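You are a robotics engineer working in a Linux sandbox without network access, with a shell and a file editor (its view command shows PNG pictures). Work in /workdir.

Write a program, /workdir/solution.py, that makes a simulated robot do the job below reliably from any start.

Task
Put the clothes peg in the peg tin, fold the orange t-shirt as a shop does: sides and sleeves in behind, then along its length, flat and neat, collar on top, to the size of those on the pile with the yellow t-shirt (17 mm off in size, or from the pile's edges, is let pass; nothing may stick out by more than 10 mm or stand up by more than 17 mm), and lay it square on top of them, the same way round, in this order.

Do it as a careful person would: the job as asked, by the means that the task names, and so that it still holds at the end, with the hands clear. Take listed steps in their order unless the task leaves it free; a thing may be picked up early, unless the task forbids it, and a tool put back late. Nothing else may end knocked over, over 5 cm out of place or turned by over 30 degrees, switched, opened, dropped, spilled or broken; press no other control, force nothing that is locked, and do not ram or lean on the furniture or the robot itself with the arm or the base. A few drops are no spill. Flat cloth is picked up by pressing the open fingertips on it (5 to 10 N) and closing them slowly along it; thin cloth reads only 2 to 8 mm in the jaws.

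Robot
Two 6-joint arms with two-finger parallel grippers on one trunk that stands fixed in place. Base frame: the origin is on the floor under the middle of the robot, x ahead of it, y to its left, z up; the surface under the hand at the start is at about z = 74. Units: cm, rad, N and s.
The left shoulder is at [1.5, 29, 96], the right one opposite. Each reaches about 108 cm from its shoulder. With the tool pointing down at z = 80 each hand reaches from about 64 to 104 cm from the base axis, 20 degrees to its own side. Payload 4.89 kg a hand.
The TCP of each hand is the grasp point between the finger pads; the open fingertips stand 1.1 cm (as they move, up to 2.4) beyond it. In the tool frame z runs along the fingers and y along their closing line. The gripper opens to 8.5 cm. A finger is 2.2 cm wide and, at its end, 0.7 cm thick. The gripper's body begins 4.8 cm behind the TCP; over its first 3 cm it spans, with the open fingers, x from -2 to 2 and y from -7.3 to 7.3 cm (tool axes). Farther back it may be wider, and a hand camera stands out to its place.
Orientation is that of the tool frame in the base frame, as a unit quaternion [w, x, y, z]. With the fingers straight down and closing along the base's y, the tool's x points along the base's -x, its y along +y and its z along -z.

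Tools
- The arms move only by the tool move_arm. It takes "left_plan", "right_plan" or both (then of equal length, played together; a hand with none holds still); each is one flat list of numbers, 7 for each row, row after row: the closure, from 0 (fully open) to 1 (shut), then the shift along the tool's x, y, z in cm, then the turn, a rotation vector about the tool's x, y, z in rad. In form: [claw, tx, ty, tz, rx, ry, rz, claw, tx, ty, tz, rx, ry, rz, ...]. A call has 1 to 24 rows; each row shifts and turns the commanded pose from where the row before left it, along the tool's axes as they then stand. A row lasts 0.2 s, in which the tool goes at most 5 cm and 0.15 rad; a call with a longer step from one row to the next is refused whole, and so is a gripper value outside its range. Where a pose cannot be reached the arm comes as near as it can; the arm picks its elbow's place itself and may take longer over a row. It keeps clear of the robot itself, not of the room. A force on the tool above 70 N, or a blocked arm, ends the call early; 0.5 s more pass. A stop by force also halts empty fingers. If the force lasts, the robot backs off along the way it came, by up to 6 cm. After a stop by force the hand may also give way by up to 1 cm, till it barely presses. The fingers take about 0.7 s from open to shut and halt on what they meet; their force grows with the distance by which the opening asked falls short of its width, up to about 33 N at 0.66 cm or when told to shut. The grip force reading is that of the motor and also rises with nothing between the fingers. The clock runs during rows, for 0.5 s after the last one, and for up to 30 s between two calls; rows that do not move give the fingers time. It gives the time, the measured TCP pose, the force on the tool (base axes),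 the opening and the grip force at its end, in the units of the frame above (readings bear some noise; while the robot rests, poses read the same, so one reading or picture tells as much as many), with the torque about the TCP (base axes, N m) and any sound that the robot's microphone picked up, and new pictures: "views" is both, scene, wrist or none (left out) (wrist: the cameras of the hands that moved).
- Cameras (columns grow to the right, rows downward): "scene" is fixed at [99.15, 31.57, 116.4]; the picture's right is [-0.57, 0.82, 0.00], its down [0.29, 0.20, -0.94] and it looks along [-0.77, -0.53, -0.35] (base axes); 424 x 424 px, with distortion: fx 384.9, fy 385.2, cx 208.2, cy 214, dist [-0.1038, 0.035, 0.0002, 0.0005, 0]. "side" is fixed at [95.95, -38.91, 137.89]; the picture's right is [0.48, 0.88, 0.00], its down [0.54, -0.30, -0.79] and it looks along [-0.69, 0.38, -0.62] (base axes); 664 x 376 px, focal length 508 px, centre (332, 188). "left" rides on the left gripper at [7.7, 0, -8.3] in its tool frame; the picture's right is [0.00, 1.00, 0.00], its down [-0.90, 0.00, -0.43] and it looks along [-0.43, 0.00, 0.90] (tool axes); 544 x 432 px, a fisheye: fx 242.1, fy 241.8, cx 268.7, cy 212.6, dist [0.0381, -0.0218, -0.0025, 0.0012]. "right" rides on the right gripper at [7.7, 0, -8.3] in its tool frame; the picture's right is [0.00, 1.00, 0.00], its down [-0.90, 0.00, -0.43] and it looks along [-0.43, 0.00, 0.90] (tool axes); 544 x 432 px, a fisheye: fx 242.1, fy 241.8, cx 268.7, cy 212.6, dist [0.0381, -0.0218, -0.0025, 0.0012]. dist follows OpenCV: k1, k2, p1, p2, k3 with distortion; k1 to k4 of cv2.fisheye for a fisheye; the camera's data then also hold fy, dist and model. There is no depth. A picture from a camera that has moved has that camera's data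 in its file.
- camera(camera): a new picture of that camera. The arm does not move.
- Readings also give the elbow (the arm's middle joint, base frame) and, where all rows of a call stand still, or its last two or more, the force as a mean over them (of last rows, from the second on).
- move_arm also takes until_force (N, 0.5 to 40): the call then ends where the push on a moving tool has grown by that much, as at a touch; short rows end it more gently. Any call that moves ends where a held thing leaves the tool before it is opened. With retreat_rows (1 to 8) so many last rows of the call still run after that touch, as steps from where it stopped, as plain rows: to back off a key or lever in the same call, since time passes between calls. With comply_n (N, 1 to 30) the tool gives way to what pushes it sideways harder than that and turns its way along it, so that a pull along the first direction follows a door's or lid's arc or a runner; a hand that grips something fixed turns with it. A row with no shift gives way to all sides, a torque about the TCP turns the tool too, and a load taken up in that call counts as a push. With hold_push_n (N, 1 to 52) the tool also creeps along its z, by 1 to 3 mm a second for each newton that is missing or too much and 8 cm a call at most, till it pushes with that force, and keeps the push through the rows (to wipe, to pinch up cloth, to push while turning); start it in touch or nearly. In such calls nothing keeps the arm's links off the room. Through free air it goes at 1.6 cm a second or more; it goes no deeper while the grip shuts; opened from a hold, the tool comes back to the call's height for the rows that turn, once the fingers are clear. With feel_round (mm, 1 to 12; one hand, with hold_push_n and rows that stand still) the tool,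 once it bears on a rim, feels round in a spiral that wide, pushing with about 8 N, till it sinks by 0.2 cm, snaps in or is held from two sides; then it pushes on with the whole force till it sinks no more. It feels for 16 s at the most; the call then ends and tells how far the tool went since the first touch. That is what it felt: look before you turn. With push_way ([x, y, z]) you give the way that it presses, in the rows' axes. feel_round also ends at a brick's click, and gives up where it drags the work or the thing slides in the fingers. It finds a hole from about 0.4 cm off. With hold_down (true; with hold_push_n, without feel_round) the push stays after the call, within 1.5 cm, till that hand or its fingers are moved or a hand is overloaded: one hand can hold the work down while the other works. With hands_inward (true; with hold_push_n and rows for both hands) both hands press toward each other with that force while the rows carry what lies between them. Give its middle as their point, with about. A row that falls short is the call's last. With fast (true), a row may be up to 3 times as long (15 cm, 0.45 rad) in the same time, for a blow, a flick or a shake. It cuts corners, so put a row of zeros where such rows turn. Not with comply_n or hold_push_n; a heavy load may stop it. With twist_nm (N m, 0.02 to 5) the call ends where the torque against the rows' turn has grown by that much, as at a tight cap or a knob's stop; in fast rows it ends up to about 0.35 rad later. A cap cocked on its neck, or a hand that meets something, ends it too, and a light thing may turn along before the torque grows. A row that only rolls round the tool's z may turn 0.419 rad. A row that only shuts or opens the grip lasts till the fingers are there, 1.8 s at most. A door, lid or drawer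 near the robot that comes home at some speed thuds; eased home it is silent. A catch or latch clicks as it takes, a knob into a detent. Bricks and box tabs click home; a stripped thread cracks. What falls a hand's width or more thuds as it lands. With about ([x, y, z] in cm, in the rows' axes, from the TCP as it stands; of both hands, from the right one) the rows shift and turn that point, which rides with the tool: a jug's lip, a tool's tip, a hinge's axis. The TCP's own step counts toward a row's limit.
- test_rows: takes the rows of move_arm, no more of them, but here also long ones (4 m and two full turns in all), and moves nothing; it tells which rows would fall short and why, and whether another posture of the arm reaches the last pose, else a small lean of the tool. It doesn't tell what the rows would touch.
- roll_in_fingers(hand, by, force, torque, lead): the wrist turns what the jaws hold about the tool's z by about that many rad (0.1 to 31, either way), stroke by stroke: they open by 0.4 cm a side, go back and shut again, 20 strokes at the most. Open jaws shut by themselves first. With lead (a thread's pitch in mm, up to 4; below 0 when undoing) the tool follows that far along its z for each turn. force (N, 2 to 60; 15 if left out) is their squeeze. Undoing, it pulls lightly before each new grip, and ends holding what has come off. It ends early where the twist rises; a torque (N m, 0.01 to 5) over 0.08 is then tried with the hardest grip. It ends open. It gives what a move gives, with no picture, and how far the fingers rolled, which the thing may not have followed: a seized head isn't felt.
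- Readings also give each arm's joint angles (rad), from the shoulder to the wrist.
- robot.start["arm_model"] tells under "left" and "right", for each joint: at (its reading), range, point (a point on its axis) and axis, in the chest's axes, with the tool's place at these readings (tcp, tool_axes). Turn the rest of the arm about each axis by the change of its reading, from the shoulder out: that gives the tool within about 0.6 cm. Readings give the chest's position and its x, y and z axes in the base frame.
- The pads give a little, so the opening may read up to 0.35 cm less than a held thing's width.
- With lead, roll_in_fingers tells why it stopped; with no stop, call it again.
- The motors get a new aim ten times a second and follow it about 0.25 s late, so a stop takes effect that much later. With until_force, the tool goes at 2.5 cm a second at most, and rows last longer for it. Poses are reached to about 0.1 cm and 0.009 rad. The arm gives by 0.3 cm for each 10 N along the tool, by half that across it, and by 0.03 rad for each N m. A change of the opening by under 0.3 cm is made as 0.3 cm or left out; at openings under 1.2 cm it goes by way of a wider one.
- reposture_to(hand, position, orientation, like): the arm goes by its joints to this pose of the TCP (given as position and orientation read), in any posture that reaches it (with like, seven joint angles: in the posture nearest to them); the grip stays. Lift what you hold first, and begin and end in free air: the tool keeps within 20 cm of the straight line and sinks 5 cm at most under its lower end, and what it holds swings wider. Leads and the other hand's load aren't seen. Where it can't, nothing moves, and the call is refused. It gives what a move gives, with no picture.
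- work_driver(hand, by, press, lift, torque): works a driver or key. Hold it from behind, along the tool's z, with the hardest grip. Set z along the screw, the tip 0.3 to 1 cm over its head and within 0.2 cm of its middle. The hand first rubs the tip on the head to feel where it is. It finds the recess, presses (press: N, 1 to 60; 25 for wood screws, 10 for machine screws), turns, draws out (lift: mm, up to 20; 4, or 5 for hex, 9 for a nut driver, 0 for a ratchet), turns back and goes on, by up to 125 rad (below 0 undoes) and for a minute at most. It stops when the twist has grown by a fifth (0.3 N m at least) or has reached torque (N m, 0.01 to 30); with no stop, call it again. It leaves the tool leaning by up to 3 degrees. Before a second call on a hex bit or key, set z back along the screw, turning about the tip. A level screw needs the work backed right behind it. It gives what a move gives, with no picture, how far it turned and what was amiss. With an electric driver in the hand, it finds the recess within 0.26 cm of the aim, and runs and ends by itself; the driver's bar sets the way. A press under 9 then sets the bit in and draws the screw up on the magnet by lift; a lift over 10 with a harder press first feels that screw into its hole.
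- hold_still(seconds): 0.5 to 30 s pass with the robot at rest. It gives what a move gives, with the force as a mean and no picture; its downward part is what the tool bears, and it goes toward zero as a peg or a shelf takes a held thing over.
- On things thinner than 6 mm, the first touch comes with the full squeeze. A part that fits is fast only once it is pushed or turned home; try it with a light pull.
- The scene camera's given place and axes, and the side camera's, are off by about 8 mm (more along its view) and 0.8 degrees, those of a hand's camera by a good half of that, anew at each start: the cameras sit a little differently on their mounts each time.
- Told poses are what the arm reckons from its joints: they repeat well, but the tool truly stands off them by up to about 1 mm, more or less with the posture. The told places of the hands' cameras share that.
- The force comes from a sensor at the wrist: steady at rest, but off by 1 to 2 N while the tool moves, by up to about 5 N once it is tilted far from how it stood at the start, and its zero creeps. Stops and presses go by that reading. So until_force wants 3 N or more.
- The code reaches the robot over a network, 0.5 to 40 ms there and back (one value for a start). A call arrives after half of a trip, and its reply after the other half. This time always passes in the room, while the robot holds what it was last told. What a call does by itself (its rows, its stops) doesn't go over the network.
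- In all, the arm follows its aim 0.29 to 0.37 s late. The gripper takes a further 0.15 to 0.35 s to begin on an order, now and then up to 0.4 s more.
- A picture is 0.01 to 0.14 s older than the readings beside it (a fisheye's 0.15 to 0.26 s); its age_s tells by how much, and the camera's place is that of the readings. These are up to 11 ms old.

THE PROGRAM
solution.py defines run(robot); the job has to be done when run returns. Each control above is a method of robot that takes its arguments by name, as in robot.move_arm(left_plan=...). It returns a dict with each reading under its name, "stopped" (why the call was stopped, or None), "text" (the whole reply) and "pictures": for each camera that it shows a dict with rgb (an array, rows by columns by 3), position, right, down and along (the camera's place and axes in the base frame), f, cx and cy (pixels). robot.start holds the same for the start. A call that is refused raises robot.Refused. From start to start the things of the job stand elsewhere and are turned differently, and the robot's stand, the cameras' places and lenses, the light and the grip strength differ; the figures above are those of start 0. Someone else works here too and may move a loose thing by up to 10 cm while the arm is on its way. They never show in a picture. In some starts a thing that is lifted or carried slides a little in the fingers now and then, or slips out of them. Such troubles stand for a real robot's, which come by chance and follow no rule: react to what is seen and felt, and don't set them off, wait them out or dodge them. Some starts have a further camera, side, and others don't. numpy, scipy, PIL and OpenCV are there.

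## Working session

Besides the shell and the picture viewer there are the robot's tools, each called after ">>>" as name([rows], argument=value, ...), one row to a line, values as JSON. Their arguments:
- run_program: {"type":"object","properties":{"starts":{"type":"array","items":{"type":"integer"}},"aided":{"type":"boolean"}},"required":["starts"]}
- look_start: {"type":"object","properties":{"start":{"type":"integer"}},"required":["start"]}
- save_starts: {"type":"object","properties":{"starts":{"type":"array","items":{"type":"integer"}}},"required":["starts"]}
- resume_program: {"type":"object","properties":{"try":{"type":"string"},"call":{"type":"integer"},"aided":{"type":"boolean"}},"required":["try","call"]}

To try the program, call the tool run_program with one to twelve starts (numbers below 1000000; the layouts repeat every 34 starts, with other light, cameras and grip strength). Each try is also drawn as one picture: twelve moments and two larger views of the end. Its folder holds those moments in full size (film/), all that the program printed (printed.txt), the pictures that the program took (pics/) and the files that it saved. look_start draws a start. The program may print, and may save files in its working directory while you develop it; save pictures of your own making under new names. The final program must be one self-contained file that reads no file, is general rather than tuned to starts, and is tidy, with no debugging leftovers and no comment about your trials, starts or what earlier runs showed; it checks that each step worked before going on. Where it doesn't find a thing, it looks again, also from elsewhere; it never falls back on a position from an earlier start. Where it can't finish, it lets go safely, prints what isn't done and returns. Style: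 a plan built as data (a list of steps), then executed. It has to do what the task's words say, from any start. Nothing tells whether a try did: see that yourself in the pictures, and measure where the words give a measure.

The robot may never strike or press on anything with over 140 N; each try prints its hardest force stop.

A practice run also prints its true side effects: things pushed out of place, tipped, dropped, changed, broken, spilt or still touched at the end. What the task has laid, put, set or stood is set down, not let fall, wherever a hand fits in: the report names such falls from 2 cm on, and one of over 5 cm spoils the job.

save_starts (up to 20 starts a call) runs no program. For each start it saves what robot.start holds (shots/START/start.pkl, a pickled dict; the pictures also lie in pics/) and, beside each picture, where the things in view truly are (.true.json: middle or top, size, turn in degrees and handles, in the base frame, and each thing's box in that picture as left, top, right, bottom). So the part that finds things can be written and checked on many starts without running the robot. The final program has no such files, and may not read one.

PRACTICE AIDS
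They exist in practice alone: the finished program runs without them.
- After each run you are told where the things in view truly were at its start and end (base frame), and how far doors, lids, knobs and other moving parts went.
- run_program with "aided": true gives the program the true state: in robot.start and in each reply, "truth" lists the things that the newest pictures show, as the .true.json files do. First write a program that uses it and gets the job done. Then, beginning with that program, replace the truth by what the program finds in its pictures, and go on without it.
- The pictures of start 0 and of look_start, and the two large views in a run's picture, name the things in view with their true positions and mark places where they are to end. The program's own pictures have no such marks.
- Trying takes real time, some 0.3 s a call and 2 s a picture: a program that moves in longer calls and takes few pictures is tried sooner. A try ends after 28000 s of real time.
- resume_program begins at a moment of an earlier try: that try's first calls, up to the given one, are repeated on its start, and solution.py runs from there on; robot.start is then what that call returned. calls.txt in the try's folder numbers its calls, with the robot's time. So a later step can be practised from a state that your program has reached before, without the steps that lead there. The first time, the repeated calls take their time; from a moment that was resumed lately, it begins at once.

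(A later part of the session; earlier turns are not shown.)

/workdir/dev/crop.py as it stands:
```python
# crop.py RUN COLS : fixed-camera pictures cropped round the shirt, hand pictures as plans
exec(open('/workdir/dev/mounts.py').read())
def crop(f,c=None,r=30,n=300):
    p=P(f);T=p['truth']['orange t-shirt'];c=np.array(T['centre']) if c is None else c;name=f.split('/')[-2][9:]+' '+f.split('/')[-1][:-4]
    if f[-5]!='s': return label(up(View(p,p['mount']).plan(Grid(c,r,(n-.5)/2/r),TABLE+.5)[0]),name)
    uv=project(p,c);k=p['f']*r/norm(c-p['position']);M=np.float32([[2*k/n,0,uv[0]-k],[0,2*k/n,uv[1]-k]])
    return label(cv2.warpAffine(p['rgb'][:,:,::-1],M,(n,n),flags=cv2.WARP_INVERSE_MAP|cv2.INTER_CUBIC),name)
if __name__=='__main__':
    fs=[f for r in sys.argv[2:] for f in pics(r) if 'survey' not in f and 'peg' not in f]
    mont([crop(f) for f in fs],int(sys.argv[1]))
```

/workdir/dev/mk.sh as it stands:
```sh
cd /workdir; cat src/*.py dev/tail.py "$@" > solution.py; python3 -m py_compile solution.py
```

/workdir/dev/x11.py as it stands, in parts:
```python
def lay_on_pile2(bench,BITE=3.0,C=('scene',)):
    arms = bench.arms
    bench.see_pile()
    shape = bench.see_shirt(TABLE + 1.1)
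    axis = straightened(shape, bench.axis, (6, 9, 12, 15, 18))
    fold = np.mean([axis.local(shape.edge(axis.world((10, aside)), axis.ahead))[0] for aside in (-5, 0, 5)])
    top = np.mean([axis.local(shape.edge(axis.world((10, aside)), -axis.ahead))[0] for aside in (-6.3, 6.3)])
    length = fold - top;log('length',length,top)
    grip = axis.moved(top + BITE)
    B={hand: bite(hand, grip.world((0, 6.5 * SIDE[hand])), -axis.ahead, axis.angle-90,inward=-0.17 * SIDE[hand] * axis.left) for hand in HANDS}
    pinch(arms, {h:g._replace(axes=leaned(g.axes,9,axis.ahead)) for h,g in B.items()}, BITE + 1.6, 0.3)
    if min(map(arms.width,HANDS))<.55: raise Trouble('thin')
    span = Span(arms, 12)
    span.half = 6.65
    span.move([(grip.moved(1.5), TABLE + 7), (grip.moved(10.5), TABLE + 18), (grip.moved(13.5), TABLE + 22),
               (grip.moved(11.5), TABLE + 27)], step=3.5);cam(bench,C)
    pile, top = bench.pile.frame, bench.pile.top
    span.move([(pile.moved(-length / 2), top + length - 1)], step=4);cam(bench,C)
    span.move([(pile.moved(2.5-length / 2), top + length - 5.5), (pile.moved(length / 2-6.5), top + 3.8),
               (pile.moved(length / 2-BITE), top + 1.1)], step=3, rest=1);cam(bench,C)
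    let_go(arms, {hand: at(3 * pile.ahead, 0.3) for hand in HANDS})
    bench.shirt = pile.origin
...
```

```bash
cd /workdir; grep 'MEAS\|length\|w0' runs/032*/log.txt | cut -c1-350;python3 dev/fin.py 6 032
```

```text
length 21.166666666666668 -0.8000000000000024Traceback (most recent call last):
  File "/workdir/dev/fin.py", line 16, in <module>
    mont(out,int(sys.argv[1]))
    ~~~~^^^^^^^^^^^^^^^^^^^^^^
  File "<string>", line 8, in mont
    return _nx.concatenate(arrs, 0, dtype=dtype, casting=casting)
           ~~~~~~~~~~~~~~~^^^^^^^^^^^^^^^^^^^^^^^^^^^^^^^^^^^^^^^
ValueError: need at least one array to concatenate
```

View /workdir/dev/m.jpg

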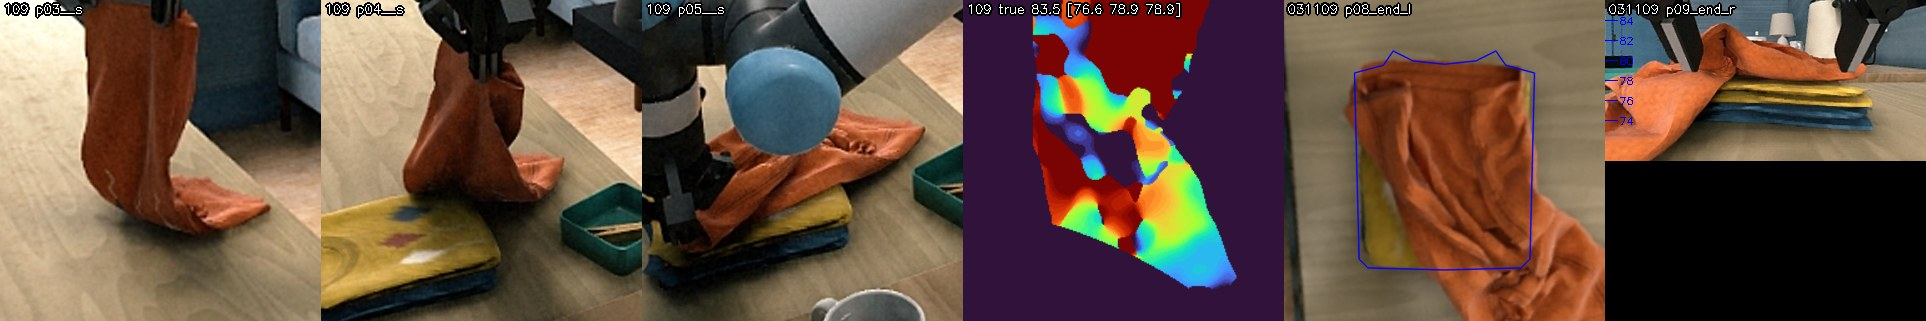

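```bash
cd /workdir; grep 'TXT\|pinch {' runs/032*/log.txt | cut -c1-300; sed -i 's/inward=-0.17 \* SIDE/inward=-0.26 * SIDE/; s/Span(arms, 12)/Span(arms, 15)/' dev/x11.py; bash dev/mk.sh dev/x11.py
```

```text
[4] 245.5s pinch {l:B([36.9, -34.9],out-158,yaw-69,lean15) r:B([41.7, -47.0],out-158,yaw-67,lean15)} 4.60 0.30
TXT 7 right hand out of reach, approached as far as the arm can: row 2 (row 2: the arm would meet the other arm; short by 0.4 cm and 0.0 rad)
```

>>> resume_program(try="025_start109", call=130, aided=true)

```text
start 109: the program ran to its end; ended at 263 s after 15 calls; force stops 0; side effects: child tee is still touched; picture: runs/033_start109/film.png
truly, at the start (base frame, cm): clothes peg middle [47.0, -4.2, 74.8], turned 56.0 degrees; peg tin top [41.3, 8.9, 74.4], turned -73.0 degrees; orange t-shirt middle [50.5, -25.4, 77.2], its own corners (two of the hem, then the upper outer ends) [[42.7, -24.1, 74.1], [49.9, -24.9, 74.1], [53.0, -36.2, 74.1], [47.0, -16.7, 74.1]], the middle of its top edge [58.1, -29.6, 74.5], 20% lying open; folded yellow t-shirt middle [66.5, 0.8, 77.1], turned -94.0 degrees; folded blue t-shirt middle [67.5, 0.7, 75.0], turned -97.0 degrees; peg tin middle [41.3, 8.9, 76.0], turned -73.0 degrees; mug middle [65.0, 33.0, 80.7], turned -70.0 degrees; kettle switch middle [79.3, 32.3, 79.8], turned to 0.0 degrees (shut 0.0, open 14.0)
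truly, at the end (base frame, cm): clothes peg middle [41.7, 8.9, 75.2], turned -15.0 degrees; peg tin top [41.3, 8.9, 74.4], turned -73.0 degrees; orange t-shirt middle [46.9, -37.9, 75.4], its own corners (two of the hem, then the upper outer ends) [[37.5, -38.9, 74.5], [38.6, -44.2, 74.8], [44.1, -34.0, 75.9], [46.4, -43.3, 75.0]], the middle of its top edge [37.5, -42.0, 74.2], 24% lying open; miniature television middle [68.5, -66.0, 76.7], turned -86.0 degrees; miniature window shade middle [76.3, -64.0, 75.4], turned -88.0 degrees; miniature canvas middle [68.5, -75.5, 75.3], turned -90.0 degrees; peg tin middle [41.3, 8.9, 76.0], turned -73.0 degrees
truly, parts that move: kettle switch turns from 0 (shut) to 14 (open) degrees: 0 at the start, 0 to 0 on the way, 0 at the end; kettle lid turns from 0 (shut) to 82 (open) degrees: -0 at the start, -0 to -0 on the way, -0 at the end
FAILED Trouble('thin')
```

```bash
cd /workdir; grep 'MEAS\|length\|w0\|TXT' runs/033*/log.txt | cut -c1-350;python3 dev/fin.py 6 033 2>&1 | tail -1
```

```text
length 21.200000000000003 -0.9000000000000038
     l:z74.7 w0.44 r:z74.7 w0.48 T[[37.5,-38.9,74.5],[38.6,-44.2,74.8],[44.1,-34.0,75.9],[46.4,-43.3,75.0]] n[37.5,-42.0,74.2] top77.9 o0.24
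ValueError: need at least one array to concatenate
```

```bash
cd /workdir; sed -i "/Trouble('thin')/d; s/BITE=3.0/BITE=3.8/" dev/x11.py; bash dev/mk.sh dev/x11.py
```

```text
(no output)
```

>>> resume_program(try="025_start109", call=130, aided=true)

```text
start 109: the program ran to its end; ended at 282 s after 28 calls; force stops 0; side effects: none; picture: runs/034_start109/film.png
truly, at the start (base frame, cm): clothes peg middle [47.0, -4.2, 74.8], turned 56.0 degrees; peg tin top [41.3, 8.9, 74.4], turned -73.0 degrees; orange t-shirt middle [50.5, -25.4, 77.2], its own corners (two of the hem, then the upper outer ends) [[42.7, -24.1, 74.1], [49.9, -24.9, 74.1], [53.0, -36.2, 74.1], [47.0, -16.7, 74.1]], the middle of its top edge [58.1, -29.6, 74.5], 20% lying open; folded yellow t-shirt middle [66.5, 0.8, 77.1], turned -94.0 degrees; folded blue t-shirt middle [67.5, 0.7, 75.0], turned -97.0 degrees; peg tin middle [41.3, 8.9, 76.0], turned -73.0 degrees; mug middle [65.0, 33.0, 80.7], turned -70.0 degrees; kettle switch middle [79.3, 32.3, 79.8], turned to 0.0 degrees (shut 0.0, open 14.0)
truly, at the end (base frame, cm): clothes peg middle [41.7, 8.9, 75.2], turned -15.0 degrees; peg tin top [41.3, 8.9, 74.4], turned -73.0 degrees; orange t-shirt middle [58.5, -3.8, 77.4], its own corners (two of the hem, then the upper outer ends) [[73.5, 2.5, 79.9], [75.2, -1.9, 79.9], [48.7, -3.4, 76.0], [53.7, -12.1, 74.9]], the middle of its top edge [44.2, -13.2, 74.2], 42% lying open; folded yellow t-shirt middle [66.5, 0.8, 77.1], turned -94.0 degrees; folded blue t-shirt middle [67.5, 0.7, 75.0], turned -97.0 degrees; mug middle [65.0, 49.0, 80.7], turned -120.0 degrees; mug middle [65.0, 33.0, 80.7], turned -70.0 degrees; kettle lid middle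 [89.0, 37.5, 97.5], turned to -0.0 degrees (shut 0.0, open 82.0); teaspoon middle [64.0, 61.0, 76.7], turned 170.0 degrees; kettle switch middle [79.3, 32.3, 79.8], turned to 0.0 degrees (shut 0.0, open 14.0); peg tin middle [41.3, 8.9, 76.0], turned -73.0 degrees; kettle middle [89.0, 34.7, 87.4], turned -90.0 degrees; kettle base middle [89.0, 37.8, 77.1], turned -90.0 degrees
truly, parts that move: kettle switch turns from 0 (shut) to 14 (open) degrees: 0 at the start, 0 to 0 on the way, 0 at the end; kettle lid turns from 0 (shut) to 82 (open) degrees: -0 at the start, -0 to -0 on the way, -0 at the end
x -21.4..10.9 y -18.8..8.8 size 32.2x27.5 top 83.7 mean 77.4
```

```bash
cd /workdir; grep 'MEAS\|length\|w0\|TXT' runs/034*/log.txt | cut -c1-350;python3 dev/fin.py 6 034 2>&1 | tail -1
```

```text
length 21.283333333333335 -0.9500000000000013
     l:z74.7 w0.44 r:z74.7 w0.44 T[[37.7,-38.5,74.4],[39.1,-44.5,75.2],[44.4,-33.9,75.8],[46.7,-43.1,75.0]] n[37.6,-41.9,74.2] top77.9 o0.23
MEASURE x -21.4..10.9 y -18.8..8.8 size 32.2x27.5 top 83.7 mean 77.4 | L [4.0, 5.5, 6.9, 8.4, 8.8] R [13.7, 9.5, 8.8, 7.9, 8.7] back [-2.8, -14.7, -21.3] front [10.8, 10.9] corners [[-25.7, -7.7], [-18.6, -20.4], [10.8, -7.0], [8.7, 8.7]] own [[6.9, 2.2], [8.9, -2.1], [-17.5, -5.4], [-11.9, -13.8]] neck [-21.3, -15.5]
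```

View /workdir/dev/m.jpg

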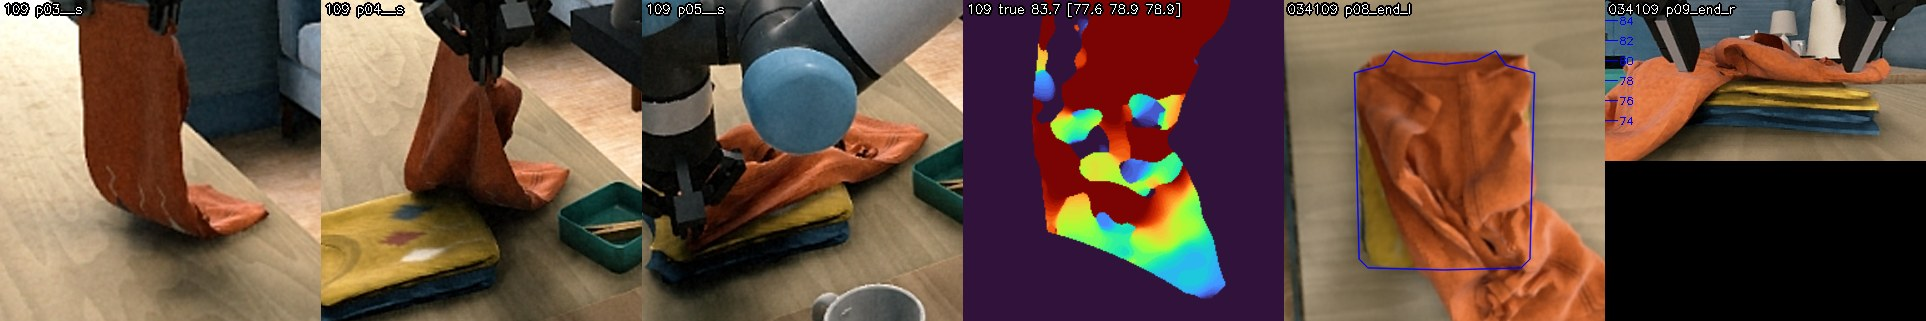

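```bash
cd /workdir; wc -l src/*.py dev/*.py; cat src/a_arms.py
```

```text
   224 src/a_arms.py
   174 src/b_pictures.py
   194 src/c_finding.py
    99 src/d_handling.py
   104 src/e_table.py
   291 src/f_steps.py
   154 dev/core.py
    10 dev/crop.py
    31 dev/devlib.py
    38 dev/dry.py
    13 dev/e1.py
    20 dev/e2.py
    46 dev/e3.py
   149 dev/e4.py
    57 dev/e5.py
    23 dev/e6.py
    28 dev/e7.py
    90 dev/e8.py
    16 dev/e9.py
    20 dev/ends.py
    10 dev/endv.py
    19 dev/fake.py
    16 dev/fin.py
    39 dev/geo.py
     6 dev/lay.py
     9 dev/lays.py
    67 dev/lib0.py
    11 dev/m2.py
    12 dev/m3.py
    12 dev/mo.py
    12 dev/mont.py
    24 dev/mounts.py
    77 dev/prim.py
    12 dev/prof.py
    11 dev/pv.py
    15 dev/seq.py
    21 dev/st.py
     7 dev/strip.py
    10 dev/summ.py
    18 dev/t_cal.py
   108 dev/tail.py
    10 dev/tops.py
     9 dev/x1.py
    26 dev/x10.py
    25 dev/x11.py
    12 dev/x2.py
    28 dev/x3.py
     6 dev/x4.py
     5 dev/x5.py
     7 dev/x6.py
    22 dev/x7.py
    26 dev/x8.py
    15 dev/x9.py
  2488 total
"""Puts the clothes peg in its tin, folds the orange t-shirt as a shop does and lays it on the pile.

Lengths are in cm and in the base frame; angles are in degrees unless said otherwise.
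"""
import itertools
from collections import namedtuple

import cv2
import numpy as np
from scipy import ndimage, optimize
from scipy.spatial.transform import Rotation

TABLE = 74.0
UP = np.array([0.0, 0.0, 1.0])


class Trouble(Exception):
    """A step did not work out."""


# ---------------------------------------------------------------- geometry

def norm(v):
    return np.linalg.norm(v, axis=-1)


def unit(v):
    return np.asarray(v, float) / (norm(v) + 1e-12)


def heading(degrees):
    return np.array([np.cos(np.radians(degrees)), np.sin(np.radians(degrees))])


def bearing(v):
    return np.degrees(np.arctan2(v[1], v[0]))


def across(v):
    """The level vector turned a quarter to the left."""
    return np.array([-v[1], v[0]])


def wrap(degrees):
    return (degrees + 180.0) % 360.0 - 180.0


def at(xy, z):
    return np.array([xy[0], xy[1], z], float)


def turned(rotvec):
    return cv2.Rodrigues(np.asarray(rotvec, float))[0]


def spaced(corners, step):
    """Points along a line through the corners, about a step apart."""
    corners = np.asarray(corners, float)
    return np.vstack([np.linspace(a, b, max(1, round(norm(b - a) / step)), endpoint=False)
                      for a, b in zip(corners, corners[1:])] + [corners[-1:]])


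def mirrored(half):
    """The whole of an outline from its left half."""
    half = np.asarray(half, float)
    return np.vstack([half, half[::-1] * (1, -1)])


class Frame:
    """A place and a direction on the table; its coordinates run ahead and to the left."""

    def __init__(self, origin, angle):
        self.origin, self.angle = np.asarray(origin, float), wrap(angle)
        self.ahead = heading(angle)
        self.left = across(self.ahead)

    def world(self, local):
        return self.origin + np.asarray(local, float) @ [self.ahead, self.left]

    def local(self, xy):
        return (np.asarray(xy, float) - self.origin) @ np.transpose([self.ahead, self.left])

    def moved(self, ahead, left=0.0, turn=0.0):
        return Frame(self.world((ahead, left)), self.angle + turn)


# ---------------------------------------------------------------- the arms

HANDS = ("left", "right")
SIDE = {"left": 1, "right": -1}
OTHER = {"left": "right", "right": "left"}
SHOULDER = {"left": np.array([6.0, 42.0, 96.0]), "right": np.array([6.0, -42.0, 96.0])}
UPPER_ARM, FOREARM, WRIST_OFFSET, WRIST_LINK, HAND_LENGTH = 42.5, 39.2, 13.4, 10.0, 24.2
FINGER_TIP = 2.4                          # how far the nearly shut fingertips stand beyond the TCP
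CAMERA = np.array([7.7, 0.0, -10.7])      # from the fingertips, in the tool's axes
FULL_OPENING = 8.5
ROW_SHIFT, ROW_TURN, ROWS_PER_CALL = 4.8, 0.145, 24


def pointing_down(yaw):
    """Tool axes with the fingers down; at yaw 0 they close along y and the camera is on the robot's side."""
    return turned(np.radians(yaw) * UP) @ np.diag([-1.0, 1.0, -1.0])


def leaned(axes, degrees, toward):
    """The tool's axes with the fingers swung toward a level direction."""
    return turned(np.radians(degrees) * np.array([toward[1], -toward[0], 0.0])) @ axes


def yaw_of(axes):
    """The yaw that the tool has once it is stood upright."""
    slant = norm(axes[:2, 2])
    upright = leaned(axes, -np.degrees(np.arctan2(slant, -axes[2, 2])), unit(axes[:2, 2]))
    return bearing(-upright[:2, 0])


def outward_of(hand, xy):
    return unit(xy[:2] - SHOULDER[hand][:2])


def posture(hand, tip, axes):
    """Spare reach, wrist roll and the wrist's distance from the shoulder's axis for a fingertip pose."""
    wrist = tip - (HAND_LENGTH + FINGER_TIP) * axes[:, 2] - SHOULDER[hand]
    radius = norm(wrist[:2])
    out = heading(bearing(wrist) + SIDE[hand] * np.degrees(np.arcsin(min(1.0, WRIST_OFFSET / radius))))
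    link = unit(np.cross(axes[:, 2], at(across(out), 0)))
    inner = wrist - WRIST_LINK * link
    spare = UPPER_ARM + FOREARM - np.hypot(inner[:2] @ out, inner[2])
    return spare, bearing((-link @ axes[:, 0], -link @ axes[:, 1])), radius


def reachable(hand, tip, axes):
    """The pose with the tool leaned as little as it takes to keep the arm from stretching or cramping."""
    for lean in range(0, 76, 2):
        for tried in (leaned(axes, way * lean, outward_of(hand, tip)) for way in (1, -1)):
            spare, _, radius = posture(hand, tip, tried)
            if spare >= 1.8 and radius >= 33:
                return tip, tried
    raise Trouble(f"the {hand} hand does not reach {np.round(tip)}")


class Arms:
    """Moves the fingertips of one or both hands through points of the base frame."""

    def __init__(self, robot):
        self.robot = robot
        self.reading = robot.start
        self.aim = {hand: self.measured(hand) for hand in HANDS}
        self.opening = {hand: self.width(hand) if self.width(hand) > 1.4 else 0.0 for hand in HANDS}

    def measured(self, hand):
        w, x, y, z = self.reading[hand + "_orientation"]
        axes = Rotation.from_quat([x, y, z, w]).as_matrix()
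        return np.array(self.reading[hand + "_position"]) + FINGER_TIP * axes[:, 2], axes

    def tip(self, hand):
        return self.aim[hand][0]

    def axes(self, hand):
        return self.aim[hand][1]

    def width(self, hand):
        return self.reading[hand + "_gripper_width"]

    def force(self, hand):
        return np.array(self.reading.get(hand + "_mean force", self.reading[hand + "_force"]))

    def move(self, paths, step=ROW_SHIFT, rest=0, **options):
        """Plays, for each hand, a list of (tip, axes, opening); what is None or left out stays as it is."""
        states = {hand: [(*self.aim[hand], self.opening[hand])] for hand in paths}
        for points in zip(*paths.values()):
            legs = {}
            for hand, point in zip(paths, points):
                start = states[hand][-1]
                goal = [old if new is None else new for old, new in zip(start, (*point, None, None, None))]
                legs[hand] = (start, goal, Rotation.from_matrix(start[1].T @ goal[1]).as_rotvec())
            count = int(np.ceil(max(max((norm(b[0] - a[0]) + FINGER_TIP * norm(turn[:2])) / step, norm(turn) / ROW_TURN, 1)
                                    for a, b, turn in legs.values())))
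            for hand, (a, b, turn) in legs.items():
                states[hand] += [(a[0] + s * (b[0] - a[0]), a[1] @ turned(s * turn), a[2] + s * (b[2] - a[2]))
                                 for s in np.arange(1, count + 1) / count]
        self.play({hand: chain + chain[-1:] * rest for hand, chain in states.items()}, **options)

    def play(self, states, **options):
        for first in range(0, len(next(iter(states.values()))) - 1, ROWS_PER_CALL):
            parts = {hand: chain[first:first + ROWS_PER_CALL + 1] for hand, chain in states.items()}
            plans = {hand + "_plan": [float(v) for a, b in zip(part, part[1:]) for v in self.row(a, b)]
                     for hand, part in parts.items()}
            try:
                self.reading = self.robot.move_arm(**plans, **options)
            except self.robot.Refused as refusal:
                raise Trouble(f"a move was refused: {refusal}")
            for hand, part in parts.items():
                self.aim[hand], self.opening[hand] = part[-1][:2], part[-1][2]
            short = "out of reach" in self.reading["text"]
            if short or self.reading["stopped"]:
                self.aim.update({hand: self.measured(hand) for hand in states})
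                if short or "until_force" not in options:
                    raise Trouble(f"a move ended early: {self.reading['stopped'] or 'out of reach'}")
                return

    @staticmethod
    def row(a, b):
        shift = (b[0] - FINGER_TIP * b[1][:, 2]) - (a[0] - FINGER_TIP * a[1][:, 2])
        closure = np.clip(1 - b[2] / FULL_OPENING, 0, 1)
        return [closure, *(a[1].T @ shift), *Rotation.from_matrix(a[1].T @ b[1]).as_rotvec()]

    def travel(self, goals, **options):
        """Takes hands through free air to (tip, axes, opening), rolling the way that their wrists allow."""
        paths = {}
        for hand, (tip, axes, *opening) in goals.items():
            here, there = self.aim[hand], (tip, axes)
            roll = posture(hand, *there)[1] - posture(hand, *here)[1]
            turn = wrap(yaw_of(axes) - yaw_of(here[1]))
            turn += 360 * round((roll - turn) / 360)
            middle = (here[0] + tip) / 2
            middle[2] = max(middle[2], min(max(here[0][2], tip[2]), TABLE + 17))
            slant = (here[1][:2, 2] + axes[:2, 2]) / 2
            halfway = leaned(pointing_down(yaw_of(here[1]) + turn / 2), np.degrees(np.arcsin(norm(slant))), unit(slant))
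            paths[hand] = [(*reachable(hand, middle, halfway), *opening), there]
        self.move(paths, **options)

    def picture(self, hand):
        return self.robot.camera(camera=hand)["pictures"][hand]
```

```bash
cd /workdir; cat src/b_pictures.py src/c_finding.py
```

```text
# ---------------------------------------------------------------- pictures

class Grid:
    """A square patch of the table as an image: rows run along x, columns along y."""

    def __init__(self, centre, radius, per_cm):
        self.origin = np.asarray(centre, float)[:2] - radius
        self.per_cm = per_cm
        self.size = int(2 * radius * per_cm) + 1
        self.places = self.xy(np.moveaxis(np.indices((self.size, self.size)), 0, -1))

    def xy(self, cells):
        return self.origin + np.asarray(cells, float) / self.per_cm

    def sample(self, image, xy, outside=0.0):
        cells = (np.reshape(xy, (-1, 2)) - self.origin).T * self.per_cm
        return ndimage.map_coordinates(image, cells, output=float, order=1, cval=outside).reshape(np.shape(xy)[:-1])

    def morphed(self, mask, operation, cm):
        side = 2 * int(round(cm * self.per_cm)) + 1
        return cv2.morphologyEx(mask.astype(np.uint8), operation, cv2.getStructuringElement(cv2.MORPH_ELLIPSE, (side, side))) > 0

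    def opened(self, mask, cm):
        return self.morphed(mask, cv2.MORPH_OPEN, cm)

    def grown(self, mask, cm):
        return self.morphed(mask, cv2.MORPH_DILATE, cm)

    def usual(self, image, cm):
        """The median of what lies within so many cm."""
        coarse = ndimage.median_filter(image[::self.per_cm, ::self.per_cm], 2 * int(cm) + 1)
        return cv2.resize(coarse, image.shape)

    def depth(self, mask):
        """The distance to the mask's outline, above zero inside it."""
        return (ndimage.distance_transform_edt(mask) - ndimage.distance_transform_edt(~mask) + 0.5 - mask) / self.per_cm

    def area(self, mask):
        return mask.sum() / self.per_cm ** 2

    def blobs(self, mask, least):
        """The connected parts of at least so many square cm, with their holes filled."""
        labels, _ = ndimage.label(mask)
        sizes = np.bincount(labels.ravel())[1:]
        return [ndimage.binary_fill_holes(labels == i + 1) for i in np.flatnonzero(sizes >= least * self.per_cm ** 2)]

    def outline(self, mask):
        """The mask's outline, anticlockwise."""
        contours, _ = cv2.findContours(mask.astype(np.uint8), cv2.RETR_EXTERNAL, cv2.CHAIN_APPROX_NONE)
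        return self.xy(max(contours, key=len)[:, 0, ::-1])


class View:
    """A picture of a hand camera, with the error of its mount (shift and turn, in its own axes) taken out."""

    def __init__(self, picture, mount, fingers_open=True):
        self.picture, self.fingers_open = picture, fingers_open
        told = np.array([picture["right"], picture["down"], picture["along"]], float).T
        self.position = np.array(picture["position"]) + told @ mount[:3]
        self.axes = told @ turned(mount[3:])

    def plan(self, grid, z):
        """The picture as seen from straight above on the level z, and where neither lens rim nor gripper hides it."""
        p, k = self.picture, self.picture["dist"]
        x, y, depth = np.moveaxis((np.insert(grid.places, 2, z, 2) - self.position) @ self.axes, -1, 0)
        radius = np.hypot(x, y) + 1e-9
        angle = np.minimum(np.arctan2(radius, depth), 1.5)
        scale = angle * np.polyval([k[3], k[2], k[1], k[0], 1.0], angle ** 2) / radius
        right, down = np.float32(p["f"] * x * scale), np.float32(p["fy"] * y * scale)
        image = cv2.remap(p["rgb"], right + np.float32(p["cx"]), down + np.float32(p["cy"]), cv2.INTER_LINEAR)
        fingers = (down > 28) & (np.abs(right) > 73) if self.fingers_open else down > 15
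        return image, (np.hypot(right, down) < 262) & (down > 2 - p["cy"]) & (down < 135) & ~fingers

    def onto(self, points, z):
        """Where the rays through points meet the level z."""
        rays = points - self.position
        return self.position[:2] + rays[..., :2] * (z - self.position[2]) / rays[..., 2:]


def grain_matches(grid, first, second):
    """Spots of the table's grain in two plans: where each shows them, and how sharply in each direction."""
    (a, a_valid), (b, b_valid) = first, second
    half, search = int(3.5 * grid.per_cm), int(2.2 * grid.per_cm)
    rim = half + search
    usable = ndimage.minimum_filter(a_valid & b_valid, 2 * half + 1)
    for r, c in itertools.product(range(rim, grid.size - rim, half), repeat=2):
        if not usable[r, c]:
            continue
        score = cv2.matchTemplate(b[r - rim:r + rim + 1, c - rim:c + rim + 1],
                                  a[r - half:r + half + 1, c - half:c + half + 1], cv2.TM_CCOEFF_NORMED)
        i, j = np.unravel_index(score.argmax(), score.shape)
        if score[i, j] < 0.55 or min(i, j) == 0 or max(i, j) == 2 * search:
            continue
        s = score[i - 1:i + 2, j - 1:j + 2].astype(float)
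        twist = (s[0, 2] + s[2, 0] - s[0, 0] - s[2, 2]) / 4
        bend = np.array([[2 * s[1, 1] - s[0, 1] - s[2, 1], twist], [twist, 2 * s[1, 1] - s[1, 0] - s[1, 2]]])
        if np.linalg.eigvalsh(bend)[0] > 0.002:
            fine = np.linalg.solve(bend, [s[2, 1] - s[0, 1], s[1, 2] - s[1, 0]]) / 2
            yield grid.xy((r, c)), grid.xy(fine + (r + i - search, c + j - search)), np.linalg.cholesky(bend).T


def calibrated_mounts(pictures, centre):
    """The errors of both hand cameras' mounts that make their (hand, picture) of the table agree."""
    grid = Grid(centre, 38, 4)
    views, plans = [View(picture, np.zeros(6)) for _, picture in pictures], []
    for view in views:
        image, valid = view.plan(grid, TABLE)
        grey = np.log(image.astype(np.float32).mean(2) + 8)
        detail = cv2.GaussianBlur(grey, (0, 0), 0.8) - cv2.GaussianBlur(grey, (0, 0), 4)
        steep = norm(grid.places - view.position[:2]) < 1.1 * (view.position[2] - TABLE)
        plans.append((np.clip(detail, -0.05, 0.05), valid & steep))
    pairs = []
    for pair in itertools.combinations(range(len(views)), 2):
        found = [np.array(part) for part in zip(*grain_matches(grid, plans[pair[0]], plans[pair[1]]))]
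        if found:
            rays = [(np.insert(xy, 2, TABLE, 1) - views[k].position) @ views[k].axes for k, xy in zip(pair, found)]
            pairs.append((pair, rays, found[2]))

    def misfit(values):
        mounts = dict(zip(HANDS, values.reshape(2, 6)))
        trial = [View(picture, mounts[hand]) for hand, picture in pictures]
        parts = [0.02 * values / np.tile([0.5, 0.5, 0.5, 0.01, 0.01, 0.01], 2)]
        for pair, rays, weight in pairs:
            a, b = (trial[k].onto(trial[k].position + ray @ trial[k].axes.T, TABLE) for k, ray in zip(pair, rays))
            parts.append(np.einsum("nij,nj->ni", weight, a - b).ravel())
        return np.concatenate(parts)

    values = np.zeros(12)
    for scale in (0.2, 0.06, 0.02):
        values = optimize.least_squares(misfit, values, loss="cauchy", f_scale=scale, x_scale="jac", max_nfev=25).x
    return dict(zip(HANDS, values.reshape(2, 6)))


def tints(image):
    """Redness, yellowness and brightness, on a logarithmic scale."""
    red, green, blue = np.moveaxis(np.log(cv2.GaussianBlur(image.astype(np.float32), (0, 0), 0.7) + 6), -1, 0)
    return np.stack([red - green, green - blue, green], -1)


class Colours:
    """How the colours of a view's plan differ from those of the bare table, whose front edge is given."""

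    def __init__(self, view, edge, grid, z):
        wide = Grid(view.position, 32, 1)
        image, valid = view.plan(wide, TABLE)
        tint = tints(image)[valid & (edge.local(wide.places)[..., 0] > 1)]
        wood = tint[(np.abs(tint[:, :2] - (0.13, 0.33)) < (0.23, 0.33)).all(1) & (tint[:, 2] > 3.8)]
        image, self.valid = view.plan(grid, z)
        reference = np.median(wood, 0) if len(wood) > 50 else (0.15, 0.3, 5.0)
        self.red, self.yellow, self.light = np.moveaxis(tints(image) - reference, -1, 0)
        self.orange = np.minimum(self.red - 0.5 * self.yellow, self.red + 0.05)
        self.on_table = edge.local(grid.places)[..., 0] > 0.3
        self.view, self.grid, self.z = view, grid, z

    def cloth(self):
        """All that is orange, even where glare pales it; its blurred rim counts from half of the strength nearby."""
        faint = self.valid & (self.orange > np.where(self.on_table, 0.065, 0.2))
        nearby = ndimage.maximum_filter(self.orange, int(1.6 * self.grid.per_cm))
        rim = self.grid.grown(self.grid.opened(~faint, 0.6), 0.5)
        return self.grid.opened(faint & ~(rim & (self.orange < 0.45 * nearby)), 0.2)

    def yellow_cloth(self):
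        return self.valid & (self.yellow > 0.38) & (self.orange < -0.1)

    def green(self):
        return self.valid & (self.red < -0.33) & (self.yellow > -0.45) & (self.yellow > 0.6 * self.red)

    def blue(self):
        return self.valid & (self.red < -0.25) & (self.yellow < -0.3)

    def bare(self):
        return (self.red > -0.22) & (self.yellow < 0.42) & (self.light > -1.35) & (self.orange < 0.17)


# ---------------------------------------------------------------- finding things

# The flat shirt: ahead from the middle of its neck toward the hem, and to the left.
SHIRT_LENGTH, BODY_HALF = 42.6, 16.0
NECK_POINT, SHOULDER_POINT, CUFF_TOP, CUFF_BOTTOM, ARMPIT = np.array(
    [(-1.6, 5.5), (2.7, 13.5), (8.5, 23.0), (16.3, 20.0), (15.8, 15.7)])
SHIRT_OUTLINE = mirrored([(0, 0), NECK_POINT, SHOULDER_POINT, CUFF_TOP, CUFF_BOTTOM, ARMPIT, (SHIRT_LENGTH, BODY_HALF)])
# A folded shirt: ahead from its middle toward the collar, and to the left, in halves of its length and width.
FOLDED_OUTLINE = mirrored([(0.88, 0), (0.91, 0.35), (1.0, 0.57), (0.87, 0.68), (0.8, 1.0), (-0.9, 0.95), (-0.98, 0.85), (-1.0, 0)])

Pile = namedtuple("Pile", "frame length width top")


class Shape:
    """The orange shirt's silhouette on the table."""

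    def __init__(self, grid, mask, face_up=False):
        self.grid, self.mask, self.face_up = grid, mask, face_up
        self.depths = grid.depth(mask)
        self.outline = grid.outline(mask)
        self.centre = grid.places[mask].mean(0)
        self.area = grid.area(mask)

    def depth(self, xy):
        return self.grid.sample(self.depths, xy, -10.0)

    def edge(self, start, direction):
        """The last of the cloth along a ray."""
        points = start + np.arange(0, 30, 0.1)[:, None] * direction
        inside = np.flatnonzero(self.depth(points) > 0)
        if not len(inside):
            raise Trouble("the shirt does not lie where it should")
        return points[inside[-1]]

    def fitted(self, frame, model):
        """The frame, moved so that points given in it lie on the outline, and how far inside each then is."""
        def misfit(change):
            return self.depth(frame.moved(*change).world(model))

        change = np.zeros(3)
        for scale in (2.0, 0.4):
            change = optimize.least_squares(misfit, change, loss="cauchy", f_scale=scale, x_scale=(1, 1, 3)).x
        return frame.moved(*change), misfit(change)


def find_shirt(colours, near):
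    """The orange thing nearest to a place, or None."""
    grid = colours.grid
    blobs = [blob for blob in grid.blobs(colours.cloth(), 70) if np.percentile(colours.orange[blob], 80) > 0.15]
    if not blobs:
        return None
    mask = min(blobs, key=lambda blob: np.percentile(norm(grid.places[blob] - near), 20))
    return Shape(grid, mask, grid.area(mask & colours.blue()) > 2.5)


def find_edge(views, shirt):
    """The table's front edge: a frame on it whose ahead points into the table."""
    grid = Grid(shirt - (18, 0), 36, 4)
    steps = []
    for view in views:
        image, valid = view.plan(grid, TABLE)
        step = ndimage.gaussian_filter(tints(image) * (3, 2, 1), (1.2, 2, 0), order=(1, 0, 0))
        steps.append(np.where(ndimage.minimum_filter(valid, 7), np.minimum(norm(step), 0.06), np.nan))
    steps = np.ma.masked_invalid(steps)
    agreed = steps.sum(0).filled(0) / np.maximum(steps.count(0), 4)
    line = spaced([(0, -30), (0, 30)], 0.5)
    frames = [Frame(shirt, angle).moved(-back) for angle in np.arange(-12, 12.1, 1) for back in np.arange(5, 50, 0.25)]
    strengths = np.percentile(grid.sample(agreed, np.array([frame.world(line) for frame in frames])), 35, axis=1)
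    backs = np.array([frame.local(shirt)[0] for frame in frames])
    nearest = backs[strengths > 0.6 * strengths.max()].min()
    return frames[np.argmax(strengths * (backs < nearest + 2.5))]


def find_tin(colours):
    """The middle of the green tin, or None."""
    for blob in colours.grid.blobs(colours.green(), 25):
        middle, sides, _ = cv2.minAreaRect(np.float32(colours.grid.places[blob]))
        if 8.5 < min(sides) and max(sides) < 18:
            return np.array(middle)
    return None


def find_peg(plans, near):
    """A frame on the peg, ahead along it, or None: a short bar, yellower than the table, with plain table on three sides."""
    grid = plans[0].grid
    tans, others = [], []
    for colours in plans:
        shirt = grid.grown(grid.opened(colours.cloth(), 1.3), 0.5)
        other = ~(colours.on_table & colours.bare()) & ~shirt
        tan = np.clip(colours.yellow - grid.usual(colours.yellow, 4.5), 0, 0.2)
        tans.append(np.where(colours.valid, tan * ~shirt * (np.abs(colours.orange) < 0.2) * (colours.light > -1.5), np.nan))
        others.append(np.where(colours.valid, np.where(other, 0.2, tan * ~shirt), np.nan))
    tan, other = (np.float32(np.ma.masked_invalid(layers).mean(0).filled(unseen)) for layers, unseen in ((tans, 0), (others, 0.2)))
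    likely = np.exp(-(norm(grid.places - near) / 45) ** 2)
    patch = Grid((0, 0), 8, grid.per_cm)

    def mean(image, part):
        return cv2.filter2D(image, -1, np.float32(part / part.sum()))

    best, peg = 0.065, None
    for angle in range(-90, 90, 5):
        along, aside = np.moveaxis(Frame((0, 0), angle).local(patch.places), -1, 0)
        round_it = [(np.abs(along) < 4) & (np.abs(way * aside - 2.4) < 0.9) for way in (1, -1)]
        round_it += [(np.abs(way * along - 6) < 1.5) & (np.abs(aside) < 1) for way in (1, -1)]
        second = np.sort([mean(other, part) for part in round_it], 0)[2]
        score = (mean(tan, (np.abs(along) < 3.8) & (np.abs(aside) < 0.9)) - 1.5 * second) * likely
        if score.max() > best:
            best, peg = score.max(), Frame(grid.places[np.unravel_index(score.argmax(), score.shape)], angle)
    return peg


def find_pile(plans, known=None):
    """The yellow shirt on its pile, ahead toward its collar, or None; a known pile gives its size and height."""
    sights, guess = [], None
    for colours in plans:
        grid = colours.grid
        mask = max(grid.blobs(colours.yellow_cloth(), 40), key=np.sum, default=None)
        if mask is None:
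            continue
        hidden = grid.grown(~colours.valid | grid.opened(colours.cloth(), 1.8), 0.8)
        outline = grid.outline(mask)[::3]
        sights.append((colours.view, np.insert(outline[grid.sample(hidden, outline, 1) < 0.5], 2, colours.z, 1)))
        if guess is None or grid.area(mask) > guess[0]:
            guess = grid.area(mask), grid.places[mask].mean(0)
    if sum(len(points) for _, points in sights) < 40:
        return None
    model = Grid((0, 0), 20, 10)
    usual = np.array([21.9, 18.0, TABLE + 4.2] if known is None else known[1:])
    inside = np.zeros((model.size, model.size), np.uint8)
    cv2.fillPoly(inside, [np.int32(np.round((FOLDED_OUTLINE * usual[:2] / 2 - model.origin) * model.per_cm))[:, ::-1]], 1)
    depths = model.depth(inside > 0)

    def misfit(values):
        points = np.vstack([view.onto(seen, values[5] - 0.8) for view, seen in sights])
        local = Frame(values[:2], values[2]).local(points) * usual[:2] / values[3:5]
        return np.append(model.sample(depths, local, -8.0), (values[3:] - usual) * (0.3 if known is None else 30))

    starts = [(*guess[1], angle) for angle in range(0, 360, 45)]
    if known is not None:
        starts = [(*known.frame.origin, known.frame.angle), (*guess[1], known.frame.angle)]
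    fit = min((optimize.least_squares(misfit, (*start, *usual), loss="soft_l1", f_scale=0.2, x_scale=(1, 1, 5, 1, 1, 1))
               for start in starts), key=lambda fit: fit.cost)
    if np.median(np.abs(fit.fun)) > 0.4:
        return None
    return Pile(Frame(fit.x[:2], fit.x[2]), *fit.x[3:])


def find_hem(shape):
    """A frame on the middle of the hem, ahead out of the shirt, or None: a straight end between two square corners."""
    model = spaced([(-10, BODY_HALF), (0, BODY_HALF), (0, -BODY_HALF), (-10, -BODY_HALF)], 1.0)
    corners = cv2.approxPolyDP(np.float32(shape.outline), 1.2, True)[:, 0]
    best, hem = 0.55, None
    for a, b in zip(corners, np.roll(corners, -1, 0)):
        if norm(b - a) > 12:
            side = Frame((a + b) / 2, bearing(b - a) - 90)
            spare = abs(BODY_HALF - norm(b - a) / 2)
            for shift in (0, spare, -spare):
                frame, misfit = shape.fitted(side.moved(0, shift), model)
                close = np.exp(-(misfit / 2.0) ** 2)
                score = min(close[:8].mean(), close[-8:].mean()) * close[8:-8].mean()
                if score > best:
                    best, hem = score, frame
    return hem


def find_flat_shirt(shape):
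    """The frame of the shirt if it lies open from hem to neck, else None."""
    hem = find_hem(shape)
    if hem is None:
        return None
    body = spaced([(22, BODY_HALF), (SHIRT_LENGTH, BODY_HALF), (SHIRT_LENGTH, -BODY_HALF), (22, -BODY_HALF)], 2.0)
    neck = spaced(mirrored([(0, 0), NECK_POINT, (NECK_POINT + SHOULDER_POINT) / 2])[[2, 1, 0, 4, 3]], 0.7)
    frame, misfit = shape.fitted(hem.moved(-SHIRT_LENGTH), np.vstack([body, neck]))
    if np.percentile(np.abs(misfit), 85) > 1.0 or shape.depth(frame.world(spaced([(5, 11), (5, -11)], 2))).min() < 0:
        return None
    return frame


def straightened(shape, frame, stations):
    """The frame, moved onto the middle line of a folded shirt, whose sides are taken at stations along it."""
    for _ in range(2):
        middles = [np.mean([frame.local(shape.edge(frame.world((s, 0)), way * frame.left))[1] for way in (1, -1)])
                   for s in stations]
        slope, offset = np.polyfit(stations, middles, 1)
        frame = frame.moved(0, offset, np.degrees(np.arctan(slope)))
    return frame


def half_widths(shape, frame, stations):
    """How far the cloth reaches to the left and to the right at stations along a frame."""
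    return np.array([[way * frame.local(shape.edge(frame.world((s, 0)), way * frame.left))[1] for way in (1, -1)]
                     for s in stations])
```

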